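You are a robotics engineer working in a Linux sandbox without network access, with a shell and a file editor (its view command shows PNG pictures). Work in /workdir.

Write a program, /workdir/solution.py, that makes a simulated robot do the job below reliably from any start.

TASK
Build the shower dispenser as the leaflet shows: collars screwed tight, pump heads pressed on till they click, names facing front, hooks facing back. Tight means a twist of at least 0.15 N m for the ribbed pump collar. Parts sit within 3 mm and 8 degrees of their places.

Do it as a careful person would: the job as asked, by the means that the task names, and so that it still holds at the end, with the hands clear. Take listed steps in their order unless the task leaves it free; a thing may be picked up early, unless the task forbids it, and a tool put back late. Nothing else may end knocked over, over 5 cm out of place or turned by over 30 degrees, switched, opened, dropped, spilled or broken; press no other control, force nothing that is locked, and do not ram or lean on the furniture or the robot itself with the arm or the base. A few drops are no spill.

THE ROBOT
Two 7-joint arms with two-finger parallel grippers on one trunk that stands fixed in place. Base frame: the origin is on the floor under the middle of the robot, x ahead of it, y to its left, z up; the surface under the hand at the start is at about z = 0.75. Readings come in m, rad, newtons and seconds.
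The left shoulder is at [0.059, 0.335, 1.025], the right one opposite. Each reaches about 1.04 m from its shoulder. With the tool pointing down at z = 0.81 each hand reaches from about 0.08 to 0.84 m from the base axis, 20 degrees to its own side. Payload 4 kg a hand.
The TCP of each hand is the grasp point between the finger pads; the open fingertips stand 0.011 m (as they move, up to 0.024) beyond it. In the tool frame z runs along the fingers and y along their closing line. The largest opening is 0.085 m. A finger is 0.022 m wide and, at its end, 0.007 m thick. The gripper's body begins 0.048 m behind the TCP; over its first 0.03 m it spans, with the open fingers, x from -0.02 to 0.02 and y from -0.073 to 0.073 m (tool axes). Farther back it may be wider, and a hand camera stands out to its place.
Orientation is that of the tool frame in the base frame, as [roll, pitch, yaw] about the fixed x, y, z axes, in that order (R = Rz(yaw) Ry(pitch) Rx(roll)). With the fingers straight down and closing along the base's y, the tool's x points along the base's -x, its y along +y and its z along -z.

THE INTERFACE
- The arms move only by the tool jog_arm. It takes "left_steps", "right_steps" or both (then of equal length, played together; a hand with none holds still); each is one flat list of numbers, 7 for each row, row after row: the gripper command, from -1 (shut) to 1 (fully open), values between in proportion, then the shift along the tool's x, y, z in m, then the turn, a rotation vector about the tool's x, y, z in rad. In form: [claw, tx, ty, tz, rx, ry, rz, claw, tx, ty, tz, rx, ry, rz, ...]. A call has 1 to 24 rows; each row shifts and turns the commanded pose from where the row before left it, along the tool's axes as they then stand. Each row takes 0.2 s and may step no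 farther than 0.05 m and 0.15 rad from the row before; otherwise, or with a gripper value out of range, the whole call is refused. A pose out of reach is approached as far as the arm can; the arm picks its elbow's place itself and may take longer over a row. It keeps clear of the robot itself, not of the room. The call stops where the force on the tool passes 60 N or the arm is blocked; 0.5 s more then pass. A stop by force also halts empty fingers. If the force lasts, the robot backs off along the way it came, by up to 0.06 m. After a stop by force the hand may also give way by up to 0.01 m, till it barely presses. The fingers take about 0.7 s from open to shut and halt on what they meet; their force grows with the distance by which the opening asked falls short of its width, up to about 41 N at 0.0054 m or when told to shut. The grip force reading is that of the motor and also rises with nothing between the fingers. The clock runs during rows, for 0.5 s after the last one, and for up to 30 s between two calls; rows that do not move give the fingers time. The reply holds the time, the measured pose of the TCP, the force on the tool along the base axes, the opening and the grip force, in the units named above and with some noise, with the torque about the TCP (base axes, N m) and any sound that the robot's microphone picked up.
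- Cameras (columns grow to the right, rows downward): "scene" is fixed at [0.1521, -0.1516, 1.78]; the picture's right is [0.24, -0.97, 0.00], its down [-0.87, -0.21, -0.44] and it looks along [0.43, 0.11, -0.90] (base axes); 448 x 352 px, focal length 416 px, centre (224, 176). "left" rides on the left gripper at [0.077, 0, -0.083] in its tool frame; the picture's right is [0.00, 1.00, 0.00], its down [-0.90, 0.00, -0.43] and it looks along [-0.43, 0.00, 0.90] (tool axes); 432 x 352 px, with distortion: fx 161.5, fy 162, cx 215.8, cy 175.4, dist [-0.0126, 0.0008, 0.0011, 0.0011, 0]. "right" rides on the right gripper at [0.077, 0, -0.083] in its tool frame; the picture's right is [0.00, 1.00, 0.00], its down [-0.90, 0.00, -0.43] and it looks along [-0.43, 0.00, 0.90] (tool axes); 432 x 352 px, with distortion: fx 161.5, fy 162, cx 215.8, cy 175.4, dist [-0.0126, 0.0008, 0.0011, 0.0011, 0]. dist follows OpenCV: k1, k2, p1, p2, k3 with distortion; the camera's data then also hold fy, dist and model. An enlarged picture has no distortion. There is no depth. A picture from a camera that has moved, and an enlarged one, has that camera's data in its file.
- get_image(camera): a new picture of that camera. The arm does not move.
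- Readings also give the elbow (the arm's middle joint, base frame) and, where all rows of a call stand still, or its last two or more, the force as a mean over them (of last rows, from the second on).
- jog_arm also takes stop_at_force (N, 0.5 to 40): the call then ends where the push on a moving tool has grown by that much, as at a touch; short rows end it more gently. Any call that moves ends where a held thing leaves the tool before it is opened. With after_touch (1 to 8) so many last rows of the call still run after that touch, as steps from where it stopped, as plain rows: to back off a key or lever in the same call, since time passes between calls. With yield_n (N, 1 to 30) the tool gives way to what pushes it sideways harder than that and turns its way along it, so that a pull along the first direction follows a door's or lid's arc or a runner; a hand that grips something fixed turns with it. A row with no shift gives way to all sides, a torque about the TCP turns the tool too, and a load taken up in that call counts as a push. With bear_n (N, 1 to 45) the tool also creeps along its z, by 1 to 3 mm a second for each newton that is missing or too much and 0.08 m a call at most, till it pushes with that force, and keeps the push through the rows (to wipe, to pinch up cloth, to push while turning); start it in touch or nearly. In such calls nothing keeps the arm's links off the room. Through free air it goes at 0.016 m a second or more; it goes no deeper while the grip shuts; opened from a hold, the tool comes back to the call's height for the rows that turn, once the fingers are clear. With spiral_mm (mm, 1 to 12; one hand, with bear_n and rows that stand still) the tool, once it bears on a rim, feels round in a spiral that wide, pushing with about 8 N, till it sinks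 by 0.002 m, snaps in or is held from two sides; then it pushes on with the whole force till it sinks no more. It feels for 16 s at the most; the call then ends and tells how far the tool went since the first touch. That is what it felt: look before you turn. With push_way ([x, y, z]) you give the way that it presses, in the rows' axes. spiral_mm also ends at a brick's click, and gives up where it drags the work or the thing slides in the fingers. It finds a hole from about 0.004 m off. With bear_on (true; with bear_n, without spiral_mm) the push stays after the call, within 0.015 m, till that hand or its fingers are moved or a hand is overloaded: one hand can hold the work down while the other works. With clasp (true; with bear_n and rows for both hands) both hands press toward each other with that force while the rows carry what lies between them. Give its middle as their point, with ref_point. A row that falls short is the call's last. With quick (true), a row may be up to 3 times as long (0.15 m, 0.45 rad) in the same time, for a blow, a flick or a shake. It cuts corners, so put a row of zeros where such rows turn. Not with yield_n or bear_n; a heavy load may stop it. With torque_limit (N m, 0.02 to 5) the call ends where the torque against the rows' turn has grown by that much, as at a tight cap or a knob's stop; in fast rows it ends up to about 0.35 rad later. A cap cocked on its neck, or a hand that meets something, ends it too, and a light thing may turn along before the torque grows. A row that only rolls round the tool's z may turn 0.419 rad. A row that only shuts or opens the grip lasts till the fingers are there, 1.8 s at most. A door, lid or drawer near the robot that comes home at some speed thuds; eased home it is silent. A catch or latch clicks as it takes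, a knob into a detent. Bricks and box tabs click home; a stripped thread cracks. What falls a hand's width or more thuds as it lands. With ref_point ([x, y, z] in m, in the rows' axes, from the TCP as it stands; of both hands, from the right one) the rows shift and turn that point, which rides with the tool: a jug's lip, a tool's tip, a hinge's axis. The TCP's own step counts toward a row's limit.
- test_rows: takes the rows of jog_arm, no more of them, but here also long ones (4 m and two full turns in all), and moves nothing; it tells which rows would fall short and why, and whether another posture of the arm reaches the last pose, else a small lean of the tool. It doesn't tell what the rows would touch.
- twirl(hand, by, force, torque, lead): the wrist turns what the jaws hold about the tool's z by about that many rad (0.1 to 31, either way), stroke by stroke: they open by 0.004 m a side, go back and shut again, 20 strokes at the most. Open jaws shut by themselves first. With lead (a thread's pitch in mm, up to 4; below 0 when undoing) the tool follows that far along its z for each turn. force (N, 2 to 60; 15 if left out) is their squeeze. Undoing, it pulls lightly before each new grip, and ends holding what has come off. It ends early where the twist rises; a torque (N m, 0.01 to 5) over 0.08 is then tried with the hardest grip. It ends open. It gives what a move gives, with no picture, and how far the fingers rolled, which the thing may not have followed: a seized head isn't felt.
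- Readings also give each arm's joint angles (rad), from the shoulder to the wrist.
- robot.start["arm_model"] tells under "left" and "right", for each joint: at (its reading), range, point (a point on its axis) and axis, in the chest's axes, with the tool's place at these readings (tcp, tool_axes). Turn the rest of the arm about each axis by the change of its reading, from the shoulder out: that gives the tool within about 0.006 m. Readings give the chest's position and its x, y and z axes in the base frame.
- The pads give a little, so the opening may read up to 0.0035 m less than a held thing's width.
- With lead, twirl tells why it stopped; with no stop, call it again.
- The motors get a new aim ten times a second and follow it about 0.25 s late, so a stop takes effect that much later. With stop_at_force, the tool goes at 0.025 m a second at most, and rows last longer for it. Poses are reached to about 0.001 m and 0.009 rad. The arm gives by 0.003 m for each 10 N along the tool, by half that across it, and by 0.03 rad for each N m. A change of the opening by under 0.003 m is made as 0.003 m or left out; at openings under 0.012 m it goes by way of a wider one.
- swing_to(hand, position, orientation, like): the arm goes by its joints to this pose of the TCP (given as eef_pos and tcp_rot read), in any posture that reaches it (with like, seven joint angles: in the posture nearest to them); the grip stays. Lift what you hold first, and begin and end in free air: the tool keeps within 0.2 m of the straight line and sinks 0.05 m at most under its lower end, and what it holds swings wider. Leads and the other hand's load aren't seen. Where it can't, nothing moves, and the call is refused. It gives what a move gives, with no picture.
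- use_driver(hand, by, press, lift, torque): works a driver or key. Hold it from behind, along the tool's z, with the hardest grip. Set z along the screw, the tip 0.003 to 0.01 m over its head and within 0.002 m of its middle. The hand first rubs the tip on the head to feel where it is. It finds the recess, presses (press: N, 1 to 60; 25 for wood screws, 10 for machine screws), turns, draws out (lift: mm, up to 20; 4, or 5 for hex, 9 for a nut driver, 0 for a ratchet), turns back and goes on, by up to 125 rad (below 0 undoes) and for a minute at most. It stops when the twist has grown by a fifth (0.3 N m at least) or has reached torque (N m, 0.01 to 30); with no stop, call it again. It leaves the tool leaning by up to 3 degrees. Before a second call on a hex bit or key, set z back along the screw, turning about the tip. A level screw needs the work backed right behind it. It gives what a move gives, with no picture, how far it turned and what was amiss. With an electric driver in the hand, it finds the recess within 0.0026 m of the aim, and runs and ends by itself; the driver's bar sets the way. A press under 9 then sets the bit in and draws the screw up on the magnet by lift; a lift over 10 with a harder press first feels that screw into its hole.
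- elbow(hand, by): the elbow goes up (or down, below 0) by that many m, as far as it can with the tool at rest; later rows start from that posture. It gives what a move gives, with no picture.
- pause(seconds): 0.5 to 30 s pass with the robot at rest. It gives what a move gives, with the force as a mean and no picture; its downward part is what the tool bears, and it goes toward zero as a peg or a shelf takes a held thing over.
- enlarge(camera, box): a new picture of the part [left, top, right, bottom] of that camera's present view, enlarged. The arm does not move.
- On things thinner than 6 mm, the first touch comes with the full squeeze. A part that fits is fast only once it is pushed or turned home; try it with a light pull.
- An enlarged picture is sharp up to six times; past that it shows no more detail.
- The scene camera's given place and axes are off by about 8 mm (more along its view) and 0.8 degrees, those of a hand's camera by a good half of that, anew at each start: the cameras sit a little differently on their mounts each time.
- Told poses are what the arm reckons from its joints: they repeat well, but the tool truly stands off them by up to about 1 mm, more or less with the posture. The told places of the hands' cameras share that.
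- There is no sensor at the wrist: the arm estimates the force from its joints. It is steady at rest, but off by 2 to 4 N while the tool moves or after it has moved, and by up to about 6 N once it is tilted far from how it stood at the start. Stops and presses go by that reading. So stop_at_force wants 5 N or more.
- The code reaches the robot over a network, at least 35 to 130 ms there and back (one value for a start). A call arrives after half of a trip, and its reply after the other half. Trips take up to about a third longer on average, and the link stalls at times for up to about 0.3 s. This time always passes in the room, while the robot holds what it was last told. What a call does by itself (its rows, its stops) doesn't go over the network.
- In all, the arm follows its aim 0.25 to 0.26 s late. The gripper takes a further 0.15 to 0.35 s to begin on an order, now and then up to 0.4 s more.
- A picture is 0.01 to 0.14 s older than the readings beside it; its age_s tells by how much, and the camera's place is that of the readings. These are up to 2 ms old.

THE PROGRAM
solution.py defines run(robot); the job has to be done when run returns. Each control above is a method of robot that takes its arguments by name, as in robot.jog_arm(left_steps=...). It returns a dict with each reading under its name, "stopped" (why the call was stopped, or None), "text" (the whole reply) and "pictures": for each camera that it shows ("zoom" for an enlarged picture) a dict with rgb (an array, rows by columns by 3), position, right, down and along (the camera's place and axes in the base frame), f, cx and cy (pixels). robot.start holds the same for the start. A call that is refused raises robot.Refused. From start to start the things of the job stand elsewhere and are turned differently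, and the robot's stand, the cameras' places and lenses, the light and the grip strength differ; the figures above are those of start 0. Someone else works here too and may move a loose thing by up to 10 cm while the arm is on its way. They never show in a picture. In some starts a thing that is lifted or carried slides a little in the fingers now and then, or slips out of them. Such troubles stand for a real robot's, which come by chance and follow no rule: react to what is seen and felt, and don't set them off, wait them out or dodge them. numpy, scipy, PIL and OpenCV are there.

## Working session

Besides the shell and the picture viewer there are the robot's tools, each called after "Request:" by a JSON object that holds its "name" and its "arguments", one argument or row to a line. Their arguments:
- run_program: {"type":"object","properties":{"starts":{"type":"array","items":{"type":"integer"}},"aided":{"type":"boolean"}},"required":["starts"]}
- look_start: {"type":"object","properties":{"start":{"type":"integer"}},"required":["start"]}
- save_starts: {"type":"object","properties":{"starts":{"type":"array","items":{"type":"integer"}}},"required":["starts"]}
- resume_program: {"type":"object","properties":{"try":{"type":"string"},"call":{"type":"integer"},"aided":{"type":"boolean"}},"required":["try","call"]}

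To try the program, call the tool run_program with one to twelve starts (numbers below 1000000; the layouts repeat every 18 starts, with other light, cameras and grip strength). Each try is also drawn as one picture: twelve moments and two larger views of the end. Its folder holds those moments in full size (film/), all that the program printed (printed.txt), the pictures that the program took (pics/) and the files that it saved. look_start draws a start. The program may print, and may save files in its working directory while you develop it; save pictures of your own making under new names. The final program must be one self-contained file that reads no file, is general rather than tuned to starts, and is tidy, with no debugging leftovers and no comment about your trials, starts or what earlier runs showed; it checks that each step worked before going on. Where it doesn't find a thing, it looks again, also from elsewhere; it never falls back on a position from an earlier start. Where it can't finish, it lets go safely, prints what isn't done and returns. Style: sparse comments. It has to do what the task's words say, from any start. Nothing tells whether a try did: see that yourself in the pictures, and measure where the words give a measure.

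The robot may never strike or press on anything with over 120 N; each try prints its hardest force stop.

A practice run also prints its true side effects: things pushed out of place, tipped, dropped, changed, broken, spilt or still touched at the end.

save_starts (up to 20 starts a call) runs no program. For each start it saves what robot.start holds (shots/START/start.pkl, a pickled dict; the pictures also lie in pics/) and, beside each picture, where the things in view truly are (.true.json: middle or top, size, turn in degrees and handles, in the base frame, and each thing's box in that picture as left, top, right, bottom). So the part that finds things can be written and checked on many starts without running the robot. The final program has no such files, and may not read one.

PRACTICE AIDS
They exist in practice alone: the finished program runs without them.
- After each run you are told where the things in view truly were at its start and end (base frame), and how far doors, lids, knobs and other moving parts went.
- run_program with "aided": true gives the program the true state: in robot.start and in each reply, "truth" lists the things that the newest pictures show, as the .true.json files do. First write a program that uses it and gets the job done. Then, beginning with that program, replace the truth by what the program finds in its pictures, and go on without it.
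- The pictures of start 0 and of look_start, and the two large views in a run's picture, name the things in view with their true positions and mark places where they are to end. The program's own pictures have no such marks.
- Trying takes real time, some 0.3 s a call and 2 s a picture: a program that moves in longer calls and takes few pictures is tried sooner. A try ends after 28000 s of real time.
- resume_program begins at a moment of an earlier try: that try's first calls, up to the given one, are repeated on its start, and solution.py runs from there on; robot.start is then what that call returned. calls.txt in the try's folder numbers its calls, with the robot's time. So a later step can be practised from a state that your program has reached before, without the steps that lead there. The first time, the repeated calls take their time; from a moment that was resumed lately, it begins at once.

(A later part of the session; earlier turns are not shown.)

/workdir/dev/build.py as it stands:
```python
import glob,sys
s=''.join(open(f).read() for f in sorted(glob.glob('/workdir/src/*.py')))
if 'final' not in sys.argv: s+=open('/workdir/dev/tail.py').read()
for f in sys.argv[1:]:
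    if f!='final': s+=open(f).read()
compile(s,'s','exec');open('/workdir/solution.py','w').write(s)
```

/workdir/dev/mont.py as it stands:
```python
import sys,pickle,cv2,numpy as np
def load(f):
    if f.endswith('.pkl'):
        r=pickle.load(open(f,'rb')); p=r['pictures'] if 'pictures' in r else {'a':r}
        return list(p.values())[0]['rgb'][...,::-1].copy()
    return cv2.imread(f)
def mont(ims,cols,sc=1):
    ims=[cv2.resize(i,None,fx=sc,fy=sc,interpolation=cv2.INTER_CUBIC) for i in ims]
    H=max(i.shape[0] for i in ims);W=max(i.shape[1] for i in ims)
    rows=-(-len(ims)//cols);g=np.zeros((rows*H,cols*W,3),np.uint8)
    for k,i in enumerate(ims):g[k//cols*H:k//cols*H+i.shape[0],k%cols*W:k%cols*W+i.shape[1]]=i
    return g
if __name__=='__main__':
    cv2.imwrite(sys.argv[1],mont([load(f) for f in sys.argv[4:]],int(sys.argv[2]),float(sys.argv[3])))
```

```bash
cd /workdir && cat dev/mock.py | head -120; cat dev/bench.py; ls runs runs/020* 
```

```text
# kinematic mock: checks control flow, row limits and clearances with vision replaced by the truth
# usage: mock.py LAYOUT[:kindword:seed] ...   (kindword: that kind is dropped once on its way)
exec(open('/workdir/dev/plan_test.py').read())
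import copy,warnings;warnings.simplefilter('ignore')
class Mock:
    class Refused(Exception): pass
    def __init__(s,n,drop=None,seed=0):
        s.w=scene(n);s.r=dict(Rob(n).start);s.r.pop('pictures',None);s.start=dict(s.r);s.calls=0;s.pics=0;s.held={};s.worst={};s.where='';s.rows=0;s.hs={}
        s.T={h:frame(s.r[h+'_eef_pos'],Rotation.from_euler('xyz',s.r[h+'_tcp_rot']).as_matrix()) for h in('left','right')};s.open={'left':.085,'right':.085};s.spin=0
        s.drop=drop;s.rng=np.random.default_rng(int(seed));s.carry=0;s.skip=s.rng.integers(2);s.homes=[(p.kind,p.pose[:3,3].copy()) for p in s.w.parts if p.rest.holder]
    def contact(s,h):
        if h in s.held:
            p,hold=s.held[h];P=s.T[h]@hold;b=apply(inverse(s.w.left.base),P[:3,3])
            if abs(b[1])<.125 and abs(b[0])<.06 and P[2,2]>.9: return b[2]<p.kind.seat[2]+(.008 if p.kind is COLLARS else 0)
            if any(k is p.kind and np.linalg.norm((P[:3,3]-a)[:2])<.004 for k,a in s.homes): return P[2,3]<.76+p.kind.stored.height
            return min(lowest(p.kind.shape,P),lowest(gripper(s.open[h]),s.T[h])+.0007)<.7605
        if s.open[h]<.005:
            tip=apply(s.T[h],[[x,0,.024] for x in ((0,) if s.T[h][2,2]<-.99 else (-.011,0,.011))])
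            return BASE.gap(apply(inverse(s.w.left.base),tip)).min()<0 or tip[:,2].min()<.76 or any(p.kind.shape.gap(apply(inverse(p.pose),tip)).min()<0 for p in s.w.parts)
    def land(s,p):
        for i in range(999):
            rest=[r for r in (*p.kind.lying[:1 if p.kind is SEALS else 4],p.kind.standing,p.kind.upturned,*p.kind.tipped) if r];rest=rest[s.rng.integers(len(rest))];A=turn(Z*s.rng.uniform(0,7))@rest.axes
            P=frame([*(p.middle[:2]+s.rng.normal(0,.02+i*.001,2)-(A@p.kind.shape.middle)[:2]),.76+rest.height],A)
            if s.w.clearance(s.w.left,p.kind.shape,P,p)>.003: break
        p.pose,p.rest=P,rest;print('  dropped',p,desc(P))
    def jog_arm(s,left_steps=None,right_steps=None,**o):
        h='left' if left_steps else 'right';rows=np.reshape(left_steps or right_steps,(-1,7));s.calls+=1;stop=None;s.r['heard']=''
        assert len(rows)<=24
        for r in rows:
            s.rows+=1
            assert np.linalg.norm(r[1:4])<=.05 and (np.linalg.norm(r[4:])<=.15 or np.linalg.norm(r[1:6])<1e-6 and abs(r[6])<=.419),r
            want=(r[0]+1)*.0425;T=s.T[h]
            if h in s.held and want>s.open[h]:
                p=s.held.pop(h)[0];s.spin=0 if s.spin>15.7 else s.spin;s.carry=0
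                if s.where.startswith('put_down') and lowest(p.kind.shape,p.pose)>.762 and BASE.gap(apply(inverse(s.w.left.base),p.pose[None,:3,3]))[0]>0 and not any(k is p.kind and np.linalg.norm((p.pose[:3,3]-a)[:2])<.004 for k,a in s.homes): print('  falls %.1f'%(lowest(p.kind.shape,p.pose)*1000-760));p.pose=shifted(p.pose,(.76-lowest(p.kind.shape,p.pose))*Z)
                if s.where.startswith('put_down'): print('  put down',p,desc(p.pose),'tool',desc(T))
            if h not in s.held:
                was=s.open[h];s.open[h]=want
                if want<.019 and was>want:
                    for p in s.w.parts:
                        if p.kind.shape.gap(apply(inverse(p.pose),apply(T,[[x,y,z] for z in np.arange(0,.0235,.001) for x in np.arange(-.011,.012,.002) for y in ((0,) if p.kind not in (HOOKS,HEADS) else (-.012,0,.012))]))).min()<0: s.held[h]=(p,inverse(T)@p.pose);s.open[h]=getattr(J[0],h).width
            if o.get('bear_n')==6:
                p=min(s.w.parts,key=lambda p:np.linalg.norm(p.middle-apply(T,.024*Z)));p.pose=shifted(p.pose,T[:3,:3]@r[1:4])
                if p.kind is PLATES and abs(p.pose[2,0])<.5: A=turn(Z*heading(p.pose))@turn(Y*QUARTER);p.rest=PLATES.lying[0];p.pose=frame([*(p.middle-A@PLATE.middle)[:2],.7617],A)
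                if r is rows[0] or not getattr(s,'dr',0)==s.calls: s.dr=s.calls;print('  drag',p,desc(T))
            if 'torque_limit' in o:
                s.spin+=r[6]
                if s.spin>15.7+o['torque_limit']: stop='torque';break
            for k in range(8):
                if 'stop_at_force' in o and np.linalg.norm(r[4:])<1e-6:
                    s.T[h]=shifted(T,T[:3,:3]@r[1:4]*(k+1)/8)
                    if s.contact(h): stop='touch';s.r['heard']='snap' if o['stop_at_force']>20 else '';break
            if not stop: s.T[h]=T@frame(r[1:4],turn(r[4:]))
            pts=apply(s.T[h],gripper(s.open[h]).cloud)
            if h in s.held:
                p,hold=s.held[h];p.pose=s.T[h]@hold
                if 'stop_at_force' not in o and 'bear_n' not in o and not s.where.startswith(('lower','pick','screw')): pts=np.vstack([pts,p.cloud])
                s.carry+=s.where.startswith('travel')
                if s.where.startswith('travel'): s.hs.setdefault(p.kind.name.split()[-1],[]).append((p.cloud[:,2].min()-.76,p.middle[0]))
                if s.drop and p.kind.name.endswith(s.drop) and s.carry==getattr(s,"at",9):
                    s.carry+=1;s.skip-=1
                    if s.skip<0: s.drop=None;pts=pts[:1]+1;s.land(p);del s.held[h];s.open[h]=want;s.carry=0;stop='it has left the tool'
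            H=getattr(s.w,h);key=(s.where,'REACH');s.worst[key]=min(s.worst.get(key,1),.738-np.linalg.norm(s.T[h][:3,3]-.3095*s.T[h][:3,2]-H.shoulder)+.012*s.where.startswith('trav'))
            key=(s.where,'FOLD');s.worst[key]=min(s.worst.get(key,1),np.linalg.norm(s.T[h][:3,3]-.3095*s.T[h][:3,2]-H.shoulder)-.235+.012*s.where.startswith('trav'))
            key=(s.where,'FLOOR');s.worst[key]=min(s.worst.get(key,1),apply(s.T[h],gripper(s.open[h]).cloud)[:,2].min()-.76)
            for q,(sh,at) in zip([str(p) for p in s.w.parts]+['base','sheet'],s.w.obstacles(s.w.left)):
                if h in s.held and at is s.held[h][0].pose: continue
                g=sh.gap(apply(inverse(at),pts)).min();key=(s.where,q.split()[-1]);s.worst[key]=min(s.worst.get(key,1),g)
            if stop:break
        for h in s.T:
            s.r[h+'_eef_pos']=s.T[h][:3,3].copy();s.r[h+'_tcp_rot']=Rotation.from_matrix(s.T[h][:3,:3]).as_euler('xyz');s.r[h+'_opening']=s.open[h]
            H=s.w.left if h=='left' else s.w.right;s.r[h+'_joint angles']=[0]*6+[2.5-H.side*H.attitude(s.T[h])[1]]
        s.r['right_ft_torque']=[0,0,.13+max(0,s.spin-15.7)]
        return dict(s.r,stopped=stop,text='')
    def pause(s,seconds): return dict(s.r,stopped=None,text='')
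    def enlarge(s,camera,box):
        s.pics+=1;C=s.T[camera]@Hand.CAMERA
        return dict(s.r,pictures=dict(zoom=dict(rgb=np.random.randint(90,110,(88,108,3),np.uint8),position=C[:3,3],right=C[:3,0],down=C[:3,1],along=C[:3,2],f=40,cx=54,cy=44)))
def fit(shape,pose,*a,**k): return M.w.left.base.copy() if shape is BASE else pose
def support(*a,**k): return .8
def colour_share(*a,**k): return 1
def candidates(*a,**k): return [(1,M.w.left.base.copy())]
def held_pose(kind,hold,view): return hold,.8
def spot(kind,level,views,low,high,colour=None,others=(),*a,**k):
    return [copy.copy(p) for p in M.w.parts if p.kind is kind and p.colour==colour and (p.middle[:2]>low).all() and (p.middle[:2]<high).all() and not any(sh is kind.shape and np.linalg.norm((at-p.pose)[:3,3])<.012 for sh,at in others)]
lettering=lambda *a:(-1,.025)
Job.read_leaflet=lambda s,h:('orange','green','blue')
J=[0];_ji=Job.__init__
def ji(s,r): _ji(s,r);J[0]=s
Job.__init__=ji
def tag(n):
    f=getattr(Job,n)
    def w(s,*a,**k):
        old=M.where;p=next((x for x in a if isinstance(x,Part)),a[0].part);M.where=n+' '+(p.kind.name.split()[-1] if p else '')
        try:return f(s,*a,**k)
        finally:M.where=old
    setattr(Job,n,w)
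for n in('travel','pick','put','lower_in','screw','press','put_down','calibrate','drag'):tag(n)
for a in sys.argv[1:]:
    a=a.split(':');M=Mock(int(a[0]),*a[1:]);t=time.time();run(M)
    print('  heights',{k:(len(v),int(1000*np.median(np.array(v)[:,0])),int(1000*np.min(np.array(v)[:,1]))) for k,v in M.hs.items()})
    print(a,'calls',M.calls,'rows',M.rows,'pics',M.pics,'%.0fs'%(time.time()-t),{' / '.join(k):round(v*1000) for k,v in M.worst.items() if v<(.012 if k[0].startswith('trav') else .002) and not(k[0].startswith(('press','calib')) and v>-.001)},flush=True)
# bench.py SIDES RUN... : offline first survey against the truth
exec(open('/workdir/dev/lib.py').read())
import time
def bench(d,sides='rl'):
  r=Run(d);txt=open(r.d+'/log.txt').read().split('\n');T=r.log['truth']
  starts=sorted({int(l.split()[0].split('/')[1]) for l in txt if ' spot ' in l})[:2]
  for side,end in zip('rl',starts):
    if side not in sides: continue
    l=[l for l in txt if ' mount [' in l]['rl'.index(side)];b=np.array(l.split('base [')[1].split('|')[0].split(),float)/1000
    V=[r.view(n) for n in range(end-9,end)];O=[(BASE,frame(b)),(SHEET,frame(b)@SHEET_IN_BASE)];sg=1 if side=='l' else -1
    TT=[t for n in range(end-9,end) for t in (T[n] or [])]
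    e=sorted((b[1]+sg*.11,b[1]+sg*.57));lo,hi=(b[0]-.19,e[0]),(b[0]+.27,e[1]);out=d[-2:]
    W=[(PUMPS,None,3),(HOOKS,None,2),(COLLARS,None,3),(HEADS,None,3)] if side=='r' else [(k,c,1) for k in (BOTTLES,PLATES) for c in COLOURS]
    for k,c,n in W:
        t=time.time();F=spot(k,b[2]-.034,V,lo,hi,c,O);O+=[(k.shape,p.pose) for p in F[:n]]
        out+=' | %s%s %.0fs'%(k.name[-5:-3],(c or '')[:1],time.time()-t)
        for p in F[:n]:
            C=[t for t in TT if k.name.split()[-1] in t['name'] and (c or '') in t['name']]
            if C:
                t=min(C,key=lambda t:np.linalg.norm(t['centre']-p.middle));out+=' e%.0f'%(np.linalg.norm(t['centre']-p.middle)*1000)
                if k is BOTTLES: out+=' t%d/%d%s'%(angle_between(p.pose[:3,2],Z)/DEG,t['tilt'],'' if p.rest in [k.standing,*k.lying] else 'A')
            out+=' q%.0f'%(p.quality*100)
        if len(F)>n: out+='>%.0f'%(F[n].quality*100)
    print(out,flush=True)
if __name__=='__main__':
    for d in sys.argv[2:]: bench(d,sys.argv[1])
runs:
002_start1
003_start0
004_start1
005_start1
006_start1
007_start1
008_start1
009_start19
009_start23
009_start25
010_start19
010_start23
010_start25
011_start19
012_start19
013_start11
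014_start21
014_start24
014_start28
014_start29
014_start36
014_start37
015_start28
016_start38
016_start39
016_start40
016_start41
016_start42
016_start43
016_start44
016_start45
016_start48
016_start49
016_start50
016_start54
017_start38
017_start39
017_start41
017_start43
017_start44
017_start50
018_start44
019_start38
019_start41
019_start50
019_start55
019_start60
019_start65
020_start108
020_start111
020_start116
020_start120
020_start123
020_start125
021_start1
022_start108
022_start111
022_start116
022_start120
022_start123
022_start125
023_start1

runs/020_start108:
calls.txt
film
film.png
log.pkl
log.txt
pics
printed.txt
solution.py

runs/020_start111:
calls.txt
film
film.png
log.pkl
log.txt
pics
printed.txt
solution.py

runs/020_start116:
calls.txt
film
film.png
log.pkl
log.txt
pics
printed.txt
solution.py

runs/020_start120:
calls.txt
film
film.png
log.pkl
log.txt
pics
printed.txt
solution.py

runs/020_start123:
calls.txt
film
film.png
log.pkl
log.txt
pics
printed.txt
solution.py

runs/020_start125:
calls.txt
film
film.png
log.pkl
log.txt
pics
printed.txt
solution.py
```

```bash
cd /workdir && export OMP_NUM_THREADS=1 && python3 dev/build.py && (timeout 550 python3 dev/mock.py 0 1 2 3 4 5 6 7 8 > tmp/m1.txt 2>&1 & timeout 550 python3 dev/mock.py 9 10 11 12 13 14 15 16 17 > tmp/m2.txt 2>&1; wait); cut -c1-330 tmp/m1.txt tmp/m2.txt | grep -v heights
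```

```text
['0'] calls 381 rows 2964 pics 129 14s {'travel seal / bottle': 11, 'travel seal / base': 11, 'lower_in seal / bottle': 0, 'pick pump / pump': 2, 'put pump / pump': 1}
['1'] calls 380 rows 2965 pics 129 14s {'lower_in seal / bottle': 0, 'pick pump / pump': 2, 'put pump / pump': 1}
['2'] calls 380 rows 2954 pics 129 14s {'lower_in seal / bottle': 0, 'pick pump / pump': 2, 'put pump / pump': 1}
['3'] calls 380 rows 2960 pics 129 15s {'lower_in seal / bottle': 0, 'pick pump / pump': 2, 'put pump / pump': 1}
['4'] calls 379 rows 2963 pics 129 14s {'lower_in seal / bottle': 0, 'pick pump / pump': 2, 'put pump / pump': 1}
['5'] calls 379 rows 2958 pics 129 14s {'lower_in seal / bottle': 0, 'pick pump / pump': 2, 'put pump / pump': 1}
  put down orange bottle 611.0 235.0 758.9 | -0.0 0.0 0.0 tool 606.0 235.0 800.8 | -180.0 40.0 -180.0
['6'] calls 395 rows 3080 pics 133 16s {'pick bottle / FLOOR': -4, 'travel seal / bottle': 11, 'travel seal / base': 11, 'lower_in seal / bottle': 0, 'pick pump / pump': 2, 'put pump / pump': 1}
['7'] calls 380 rows 2957 pics 129 15s {'lower_in seal / bottle': 0, 'pick pump / pump': 2, 'put pump / pump': 1}
  put down blue bottle 431.0 -80.0 758.9 | -0.0 0.0 -0.0 tool 426.0 -80.0 800.8 | 180.0 40.0 180.0
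['8'] calls 394 rows 3080 pics 133 15s {'pick bottle / FLOOR': -4, 'travel seal / bottle': 11, 'travel seal / base': 11, 'lower_in seal / bottle': 0, 'pick pump / pump': 2, 'put pump / pump': 1}
['9'] calls 381 rows 2974 pics 129 14s {'lower_in seal / bottle': 0, 'pick pump / pump': 2, 'put pump / pump': 1}
  put down blue bottle 611.0 290.0 758.9 | 0.0 0.0 60.0 tool 611.0 290.0 820.4 | -180.0 0.0 -120.0
['10'] calls 392 rows 3033 pics 132 14s {'lower_in seal / bottle': 0, 'pick pump / pump': 2, 'put pump / pump': 1}
  put down green bottle 656.0 105.0 758.9 | -0.0 -0.0 180.0 tool 651.0 105.0 800.8 | 180.0 -40.0 0.0
['11'] calls 395 rows 3096 pics 133 15s {'travel  / bottle': 11, 'travel bottle / sheet': 8, 'lower_in seal / bottle': 0, 'pick pump / pump': 2, 'put pump / pump': 1}
['12'] calls 387 rows 3098 pics 129 15s {'lower_in seal / bottle': 0, 'pick pump / pump': 2, 'put pump / pump': 1, 'travel hook / head': 6, 'travel hook / collar': 10}
['13'] calls 386 rows 3105 pics 129 15s {'lower_in seal / bottle': 0, 'pick pump / pump': 2, 'put pump / pump': 1}
['14'] calls 381 rows 2965 pics 129 15s {'travel  / bottle': 10, 'lower_in seal / bottle': 0, 'pick pump / pump': 2, 'put pump / pump': 1}
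['15'] calls 380 rows 2960 pics 129 14s {'lower_in seal / bottle': 0, 'pick pump / pump': 2, 'put pump / pump': 1}
['16'] calls 380 rows 2956 pics 129 14s {'lower_in seal / bottle': 0, 'pick pump / pump': 2, 'put pump / pump': 1}
['17'] calls 378 rows 2954 pics 129 14s {'lower_in seal / bottle': 0, 'pick pump / pump': 2, 'put pump / pump': 1}
```

```bash
cd /workdir && export OMP_NUM_THREADS=1 && (timeout 570 python3 dev/bench.py rl runs/019_start38 runs/019_start41 runs/019_start50 runs/022_start108 > tmp/b1.txt 2>&1 & timeout 570 python3 dev/bench.py rl runs/019_start55 runs/019_start60 runs/019_start65 runs/022_start116 > tmp/b2.txt 2>&1; wait); cat tmp/b1.txt tmp/b2.txt
```

```text
Traceback (most recent call last):
  File "/workdir/dev/bench.py", line 26, in <module>
    for d in sys.argv[2:]: bench(d,sys.argv[1])
                           ~~~~~^^^^^^^^^^^^^^^
  File "/workdir/dev/bench.py", line 5, in bench
    r=Run(d);txt=open(r.d+'/log.txt').read().split('\n');T=r.log['truth']
  File "<string>", line 32, in __init__
IndexError: list index out of range
Traceback (most recent call last):
  File "/workdir/dev/bench.py", line 26, in <module>
    for d in sys.argv[2:]: bench(d,sys.argv[1])
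                           ~~~~~^^^^^^^^^^^^^^^
  File "/workdir/dev/bench.py", line 5, in bench
    r=Run(d);txt=open(r.d+'/log.txt').read().split('\n');T=r.log['truth']
  File "<string>", line 32, in __init__
IndexError: list index out of range
```

```bash
cd /workdir && sed -n 25,45p dev/lib.py; export OMP_NUM_THREADS=1 && (timeout 560 python3 dev/bench.py rl 019_start38 019_start41 019_start50 022_start108 > tmp/b1.txt 2>&1 & timeout 560 python3 dev/bench.py rl 019_start55 019_start60 019_start65 022_start116 > tmp/b2.txt 2>&1; wait); cat tmp/b1.txt tmp/b2.txt
```

```text
    cv2.putText(im,txt,(3,14),0,.45,(0,255,255),1)
    return im
def desc(T):
    e=Rotation.from_matrix(T[:3,:3]).as_euler('xyz')/DEG
    return '%.1f %.1f %.1f | %.1f %.1f %.1f'%(*(T[:3,3]*1000),*e)
class Run:
    def __init__(s,d):
        s.d=(glob.glob(f'/workdir/runs/{d}')+glob.glob(f'/workdir/runs/{d}*'))[0];s.log=pickle.load(open(s.d+'/log.pkl','rb'));s.files=sorted(glob.glob(s.d+'/pics/*_zoom.png'),key=lambda f:int(f.split('/')[-1].split('_')[0]))
        s.files=s.files[len(s.files)-len(s.log['views']):]
    def view(s,n):
        r=s.log['views'][n];v=View(dict(r['pic'],rgb=cv2.imread(s.files[n])[...,::-1].copy()),r['mount'].copy(),r['tool'],r['opening']);v.n=n;return v
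    def show(s,n,sc=1.0,top=1):
        F=sorted([f for f in s.log['fits'] if n in f['views']],key=lambda f:-f['q'])[:top]
        return draw(s.view(n),[(globals()[f['shape']],f['pose'],dict(floor=f['floor'])) for f in F if f['shape']],sc,f"{n} "+' '.join('%s %.2f'%(f['shape'],f['q']) for f in F[:1]))
38 | p 5s e0 q68 e1 q67 e1 q67>36 | h 10s e1 q62 e0 q61>57 | ol 4s e80 q66 e1 q63 e160 q61>28 |  h 17s e1 q67 e80 q65 e160 q61>28
38 | oto 7s e3 t0/0 q68>4 | otg 8s e2 t0/0 q61>3 | otb 14s e2 t15/16A q63>3 | plo 3s e1 q60>5 | plg 2s e1 q55>2 | plb 3s e1 q54>0
41 | p 5s e1 q67 e1 q66 e1 q65>32 | h 11s e2 q62 e1 q58>39 | ol 5s e80 q61 e1 q58 e160 q57>26 |  h 17s e1 q62 e160 q58 e80 q57>19
41 | oto 9s e2 t0/0 q64>4 | otg 8s e2 t0/0 q61>4 | otb 8s e2 t0/0 q63>4 | plo 4s e5 q47>5 | plg 3s e1 q56>6 | plb 2s e1 q62>0
50 | p 5s e1 q65 e1 q63 e1 q62>34 | h 11s e1 q62 e0 q58>49 | ol 5s e80 q63 e1 q59 e160 q57>25 |  h 17s e0 q63 e80 q58 e160 q57>27
50 | oto 9s e2 t0/0 q61>4 | otg 7s e3 t0/0 q57>2 | otb 7s e2 t0/0 q63 | plo 3s e1 q53>4 | plg 2s e1 q56>1 | plb 2s e1 q57>0
08 | p 5s e1 q61 e2 q60 e1 q59>26 | h 11s e3 q64 e2 q60>41 | ol 5s e80 q68 e160 q62 e1 q62>29 |  h 18s e2 q63 e80 q62 e160 q61>0
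08 | oto 9s e2 t0/0 q64>4 | otg 9s e2 t0/0 q57>3 | otb 15s e2 t16/17A q61>3 | plo 4s e1 q58>6 | plg 3s e1 q55>3 | plb 3s e1 q58>0
55 | p 5s e1 q66 e1 q65 e1 q65>23 | h 10s e2 q59 e2 q57>51 | ol 4s e80 q59 e160 q59 e2 q58>26 |  h 16s e2 q62 e80 q57 e160 q57>18
55 | oto 8s e2 t0/0 q64>3 | otg 8s e2 t0/0 q59>3 | otb 9s e2 t0/0 q62>2 | plo 3s e1 q58>4 | plg 3s e1 q56>2 | plb 3s e1 q60>0
60 | p 5s e1 q70 e2 q69 e1 q69>23 | h 12s e2 q65 e1 q62>44 | ol 5s e80 q71 e160 q67 e1 q65>29 |  h 18s e80 q66 e1 q66 e160 q61>0
60 | oto 8s e2 t88/90A q59>3 | otg 8s e2 t0/0 q58>3 | otb 8s e2 t0/0 q58 | plo 3s e1 q54>14 | plg 3s e1 q53>6 | plb 3s e1 q57>0
65 | p 6s e1 q70 e1 q66 e0 q65>29 | h 12s e2 q61 e1 q57>45 | ol 5s e80 q63 e1 q58 e160 q56>27 |  h 17s e1 q63 e80 q61 e160 q57>27
65 | oto 8s e3 t0/0 q61>4 | otg 13s e1 t0/0A q55>6 | otb 7s e2 t0/0 q61>5 | plo 2s e1 q53>5 | plg 2s e1 q56>3 | plb 2s e1 q54>0
16 | p 5s e1 q68 e1 q67 e1 q65>25 | h 11s e1 q64 e2 q62>57 | ol 5s e79 q68 e1 q64 e159 q63>28 |  h 18s e1 q67 e79 q64 e159 q59>0
16 | oto 9s e2 t0/0 q66>3 | otg 8s e2 t0/0 q63>4 | otb 8s e1 t88/90A q62>1 | plo 3s e1 q61>5 | plg 3s e1 q59>3 | plb 2s e1 q61>0
```

```bash
cd /workdir && python3 dev/build.py && rm -rf src_024 && cp -r src src_024 && tail -5 solution.py
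```

```text
def run(robot):
    t = _tm.time()
    try: _run(_Rob(robot))
    finally:
        _pk.dump(_LOG, open('log.pkl', 'wb')); print('real %.0f cpu %.0f' % (_tm.time() - t, _tm.process_time()))
```

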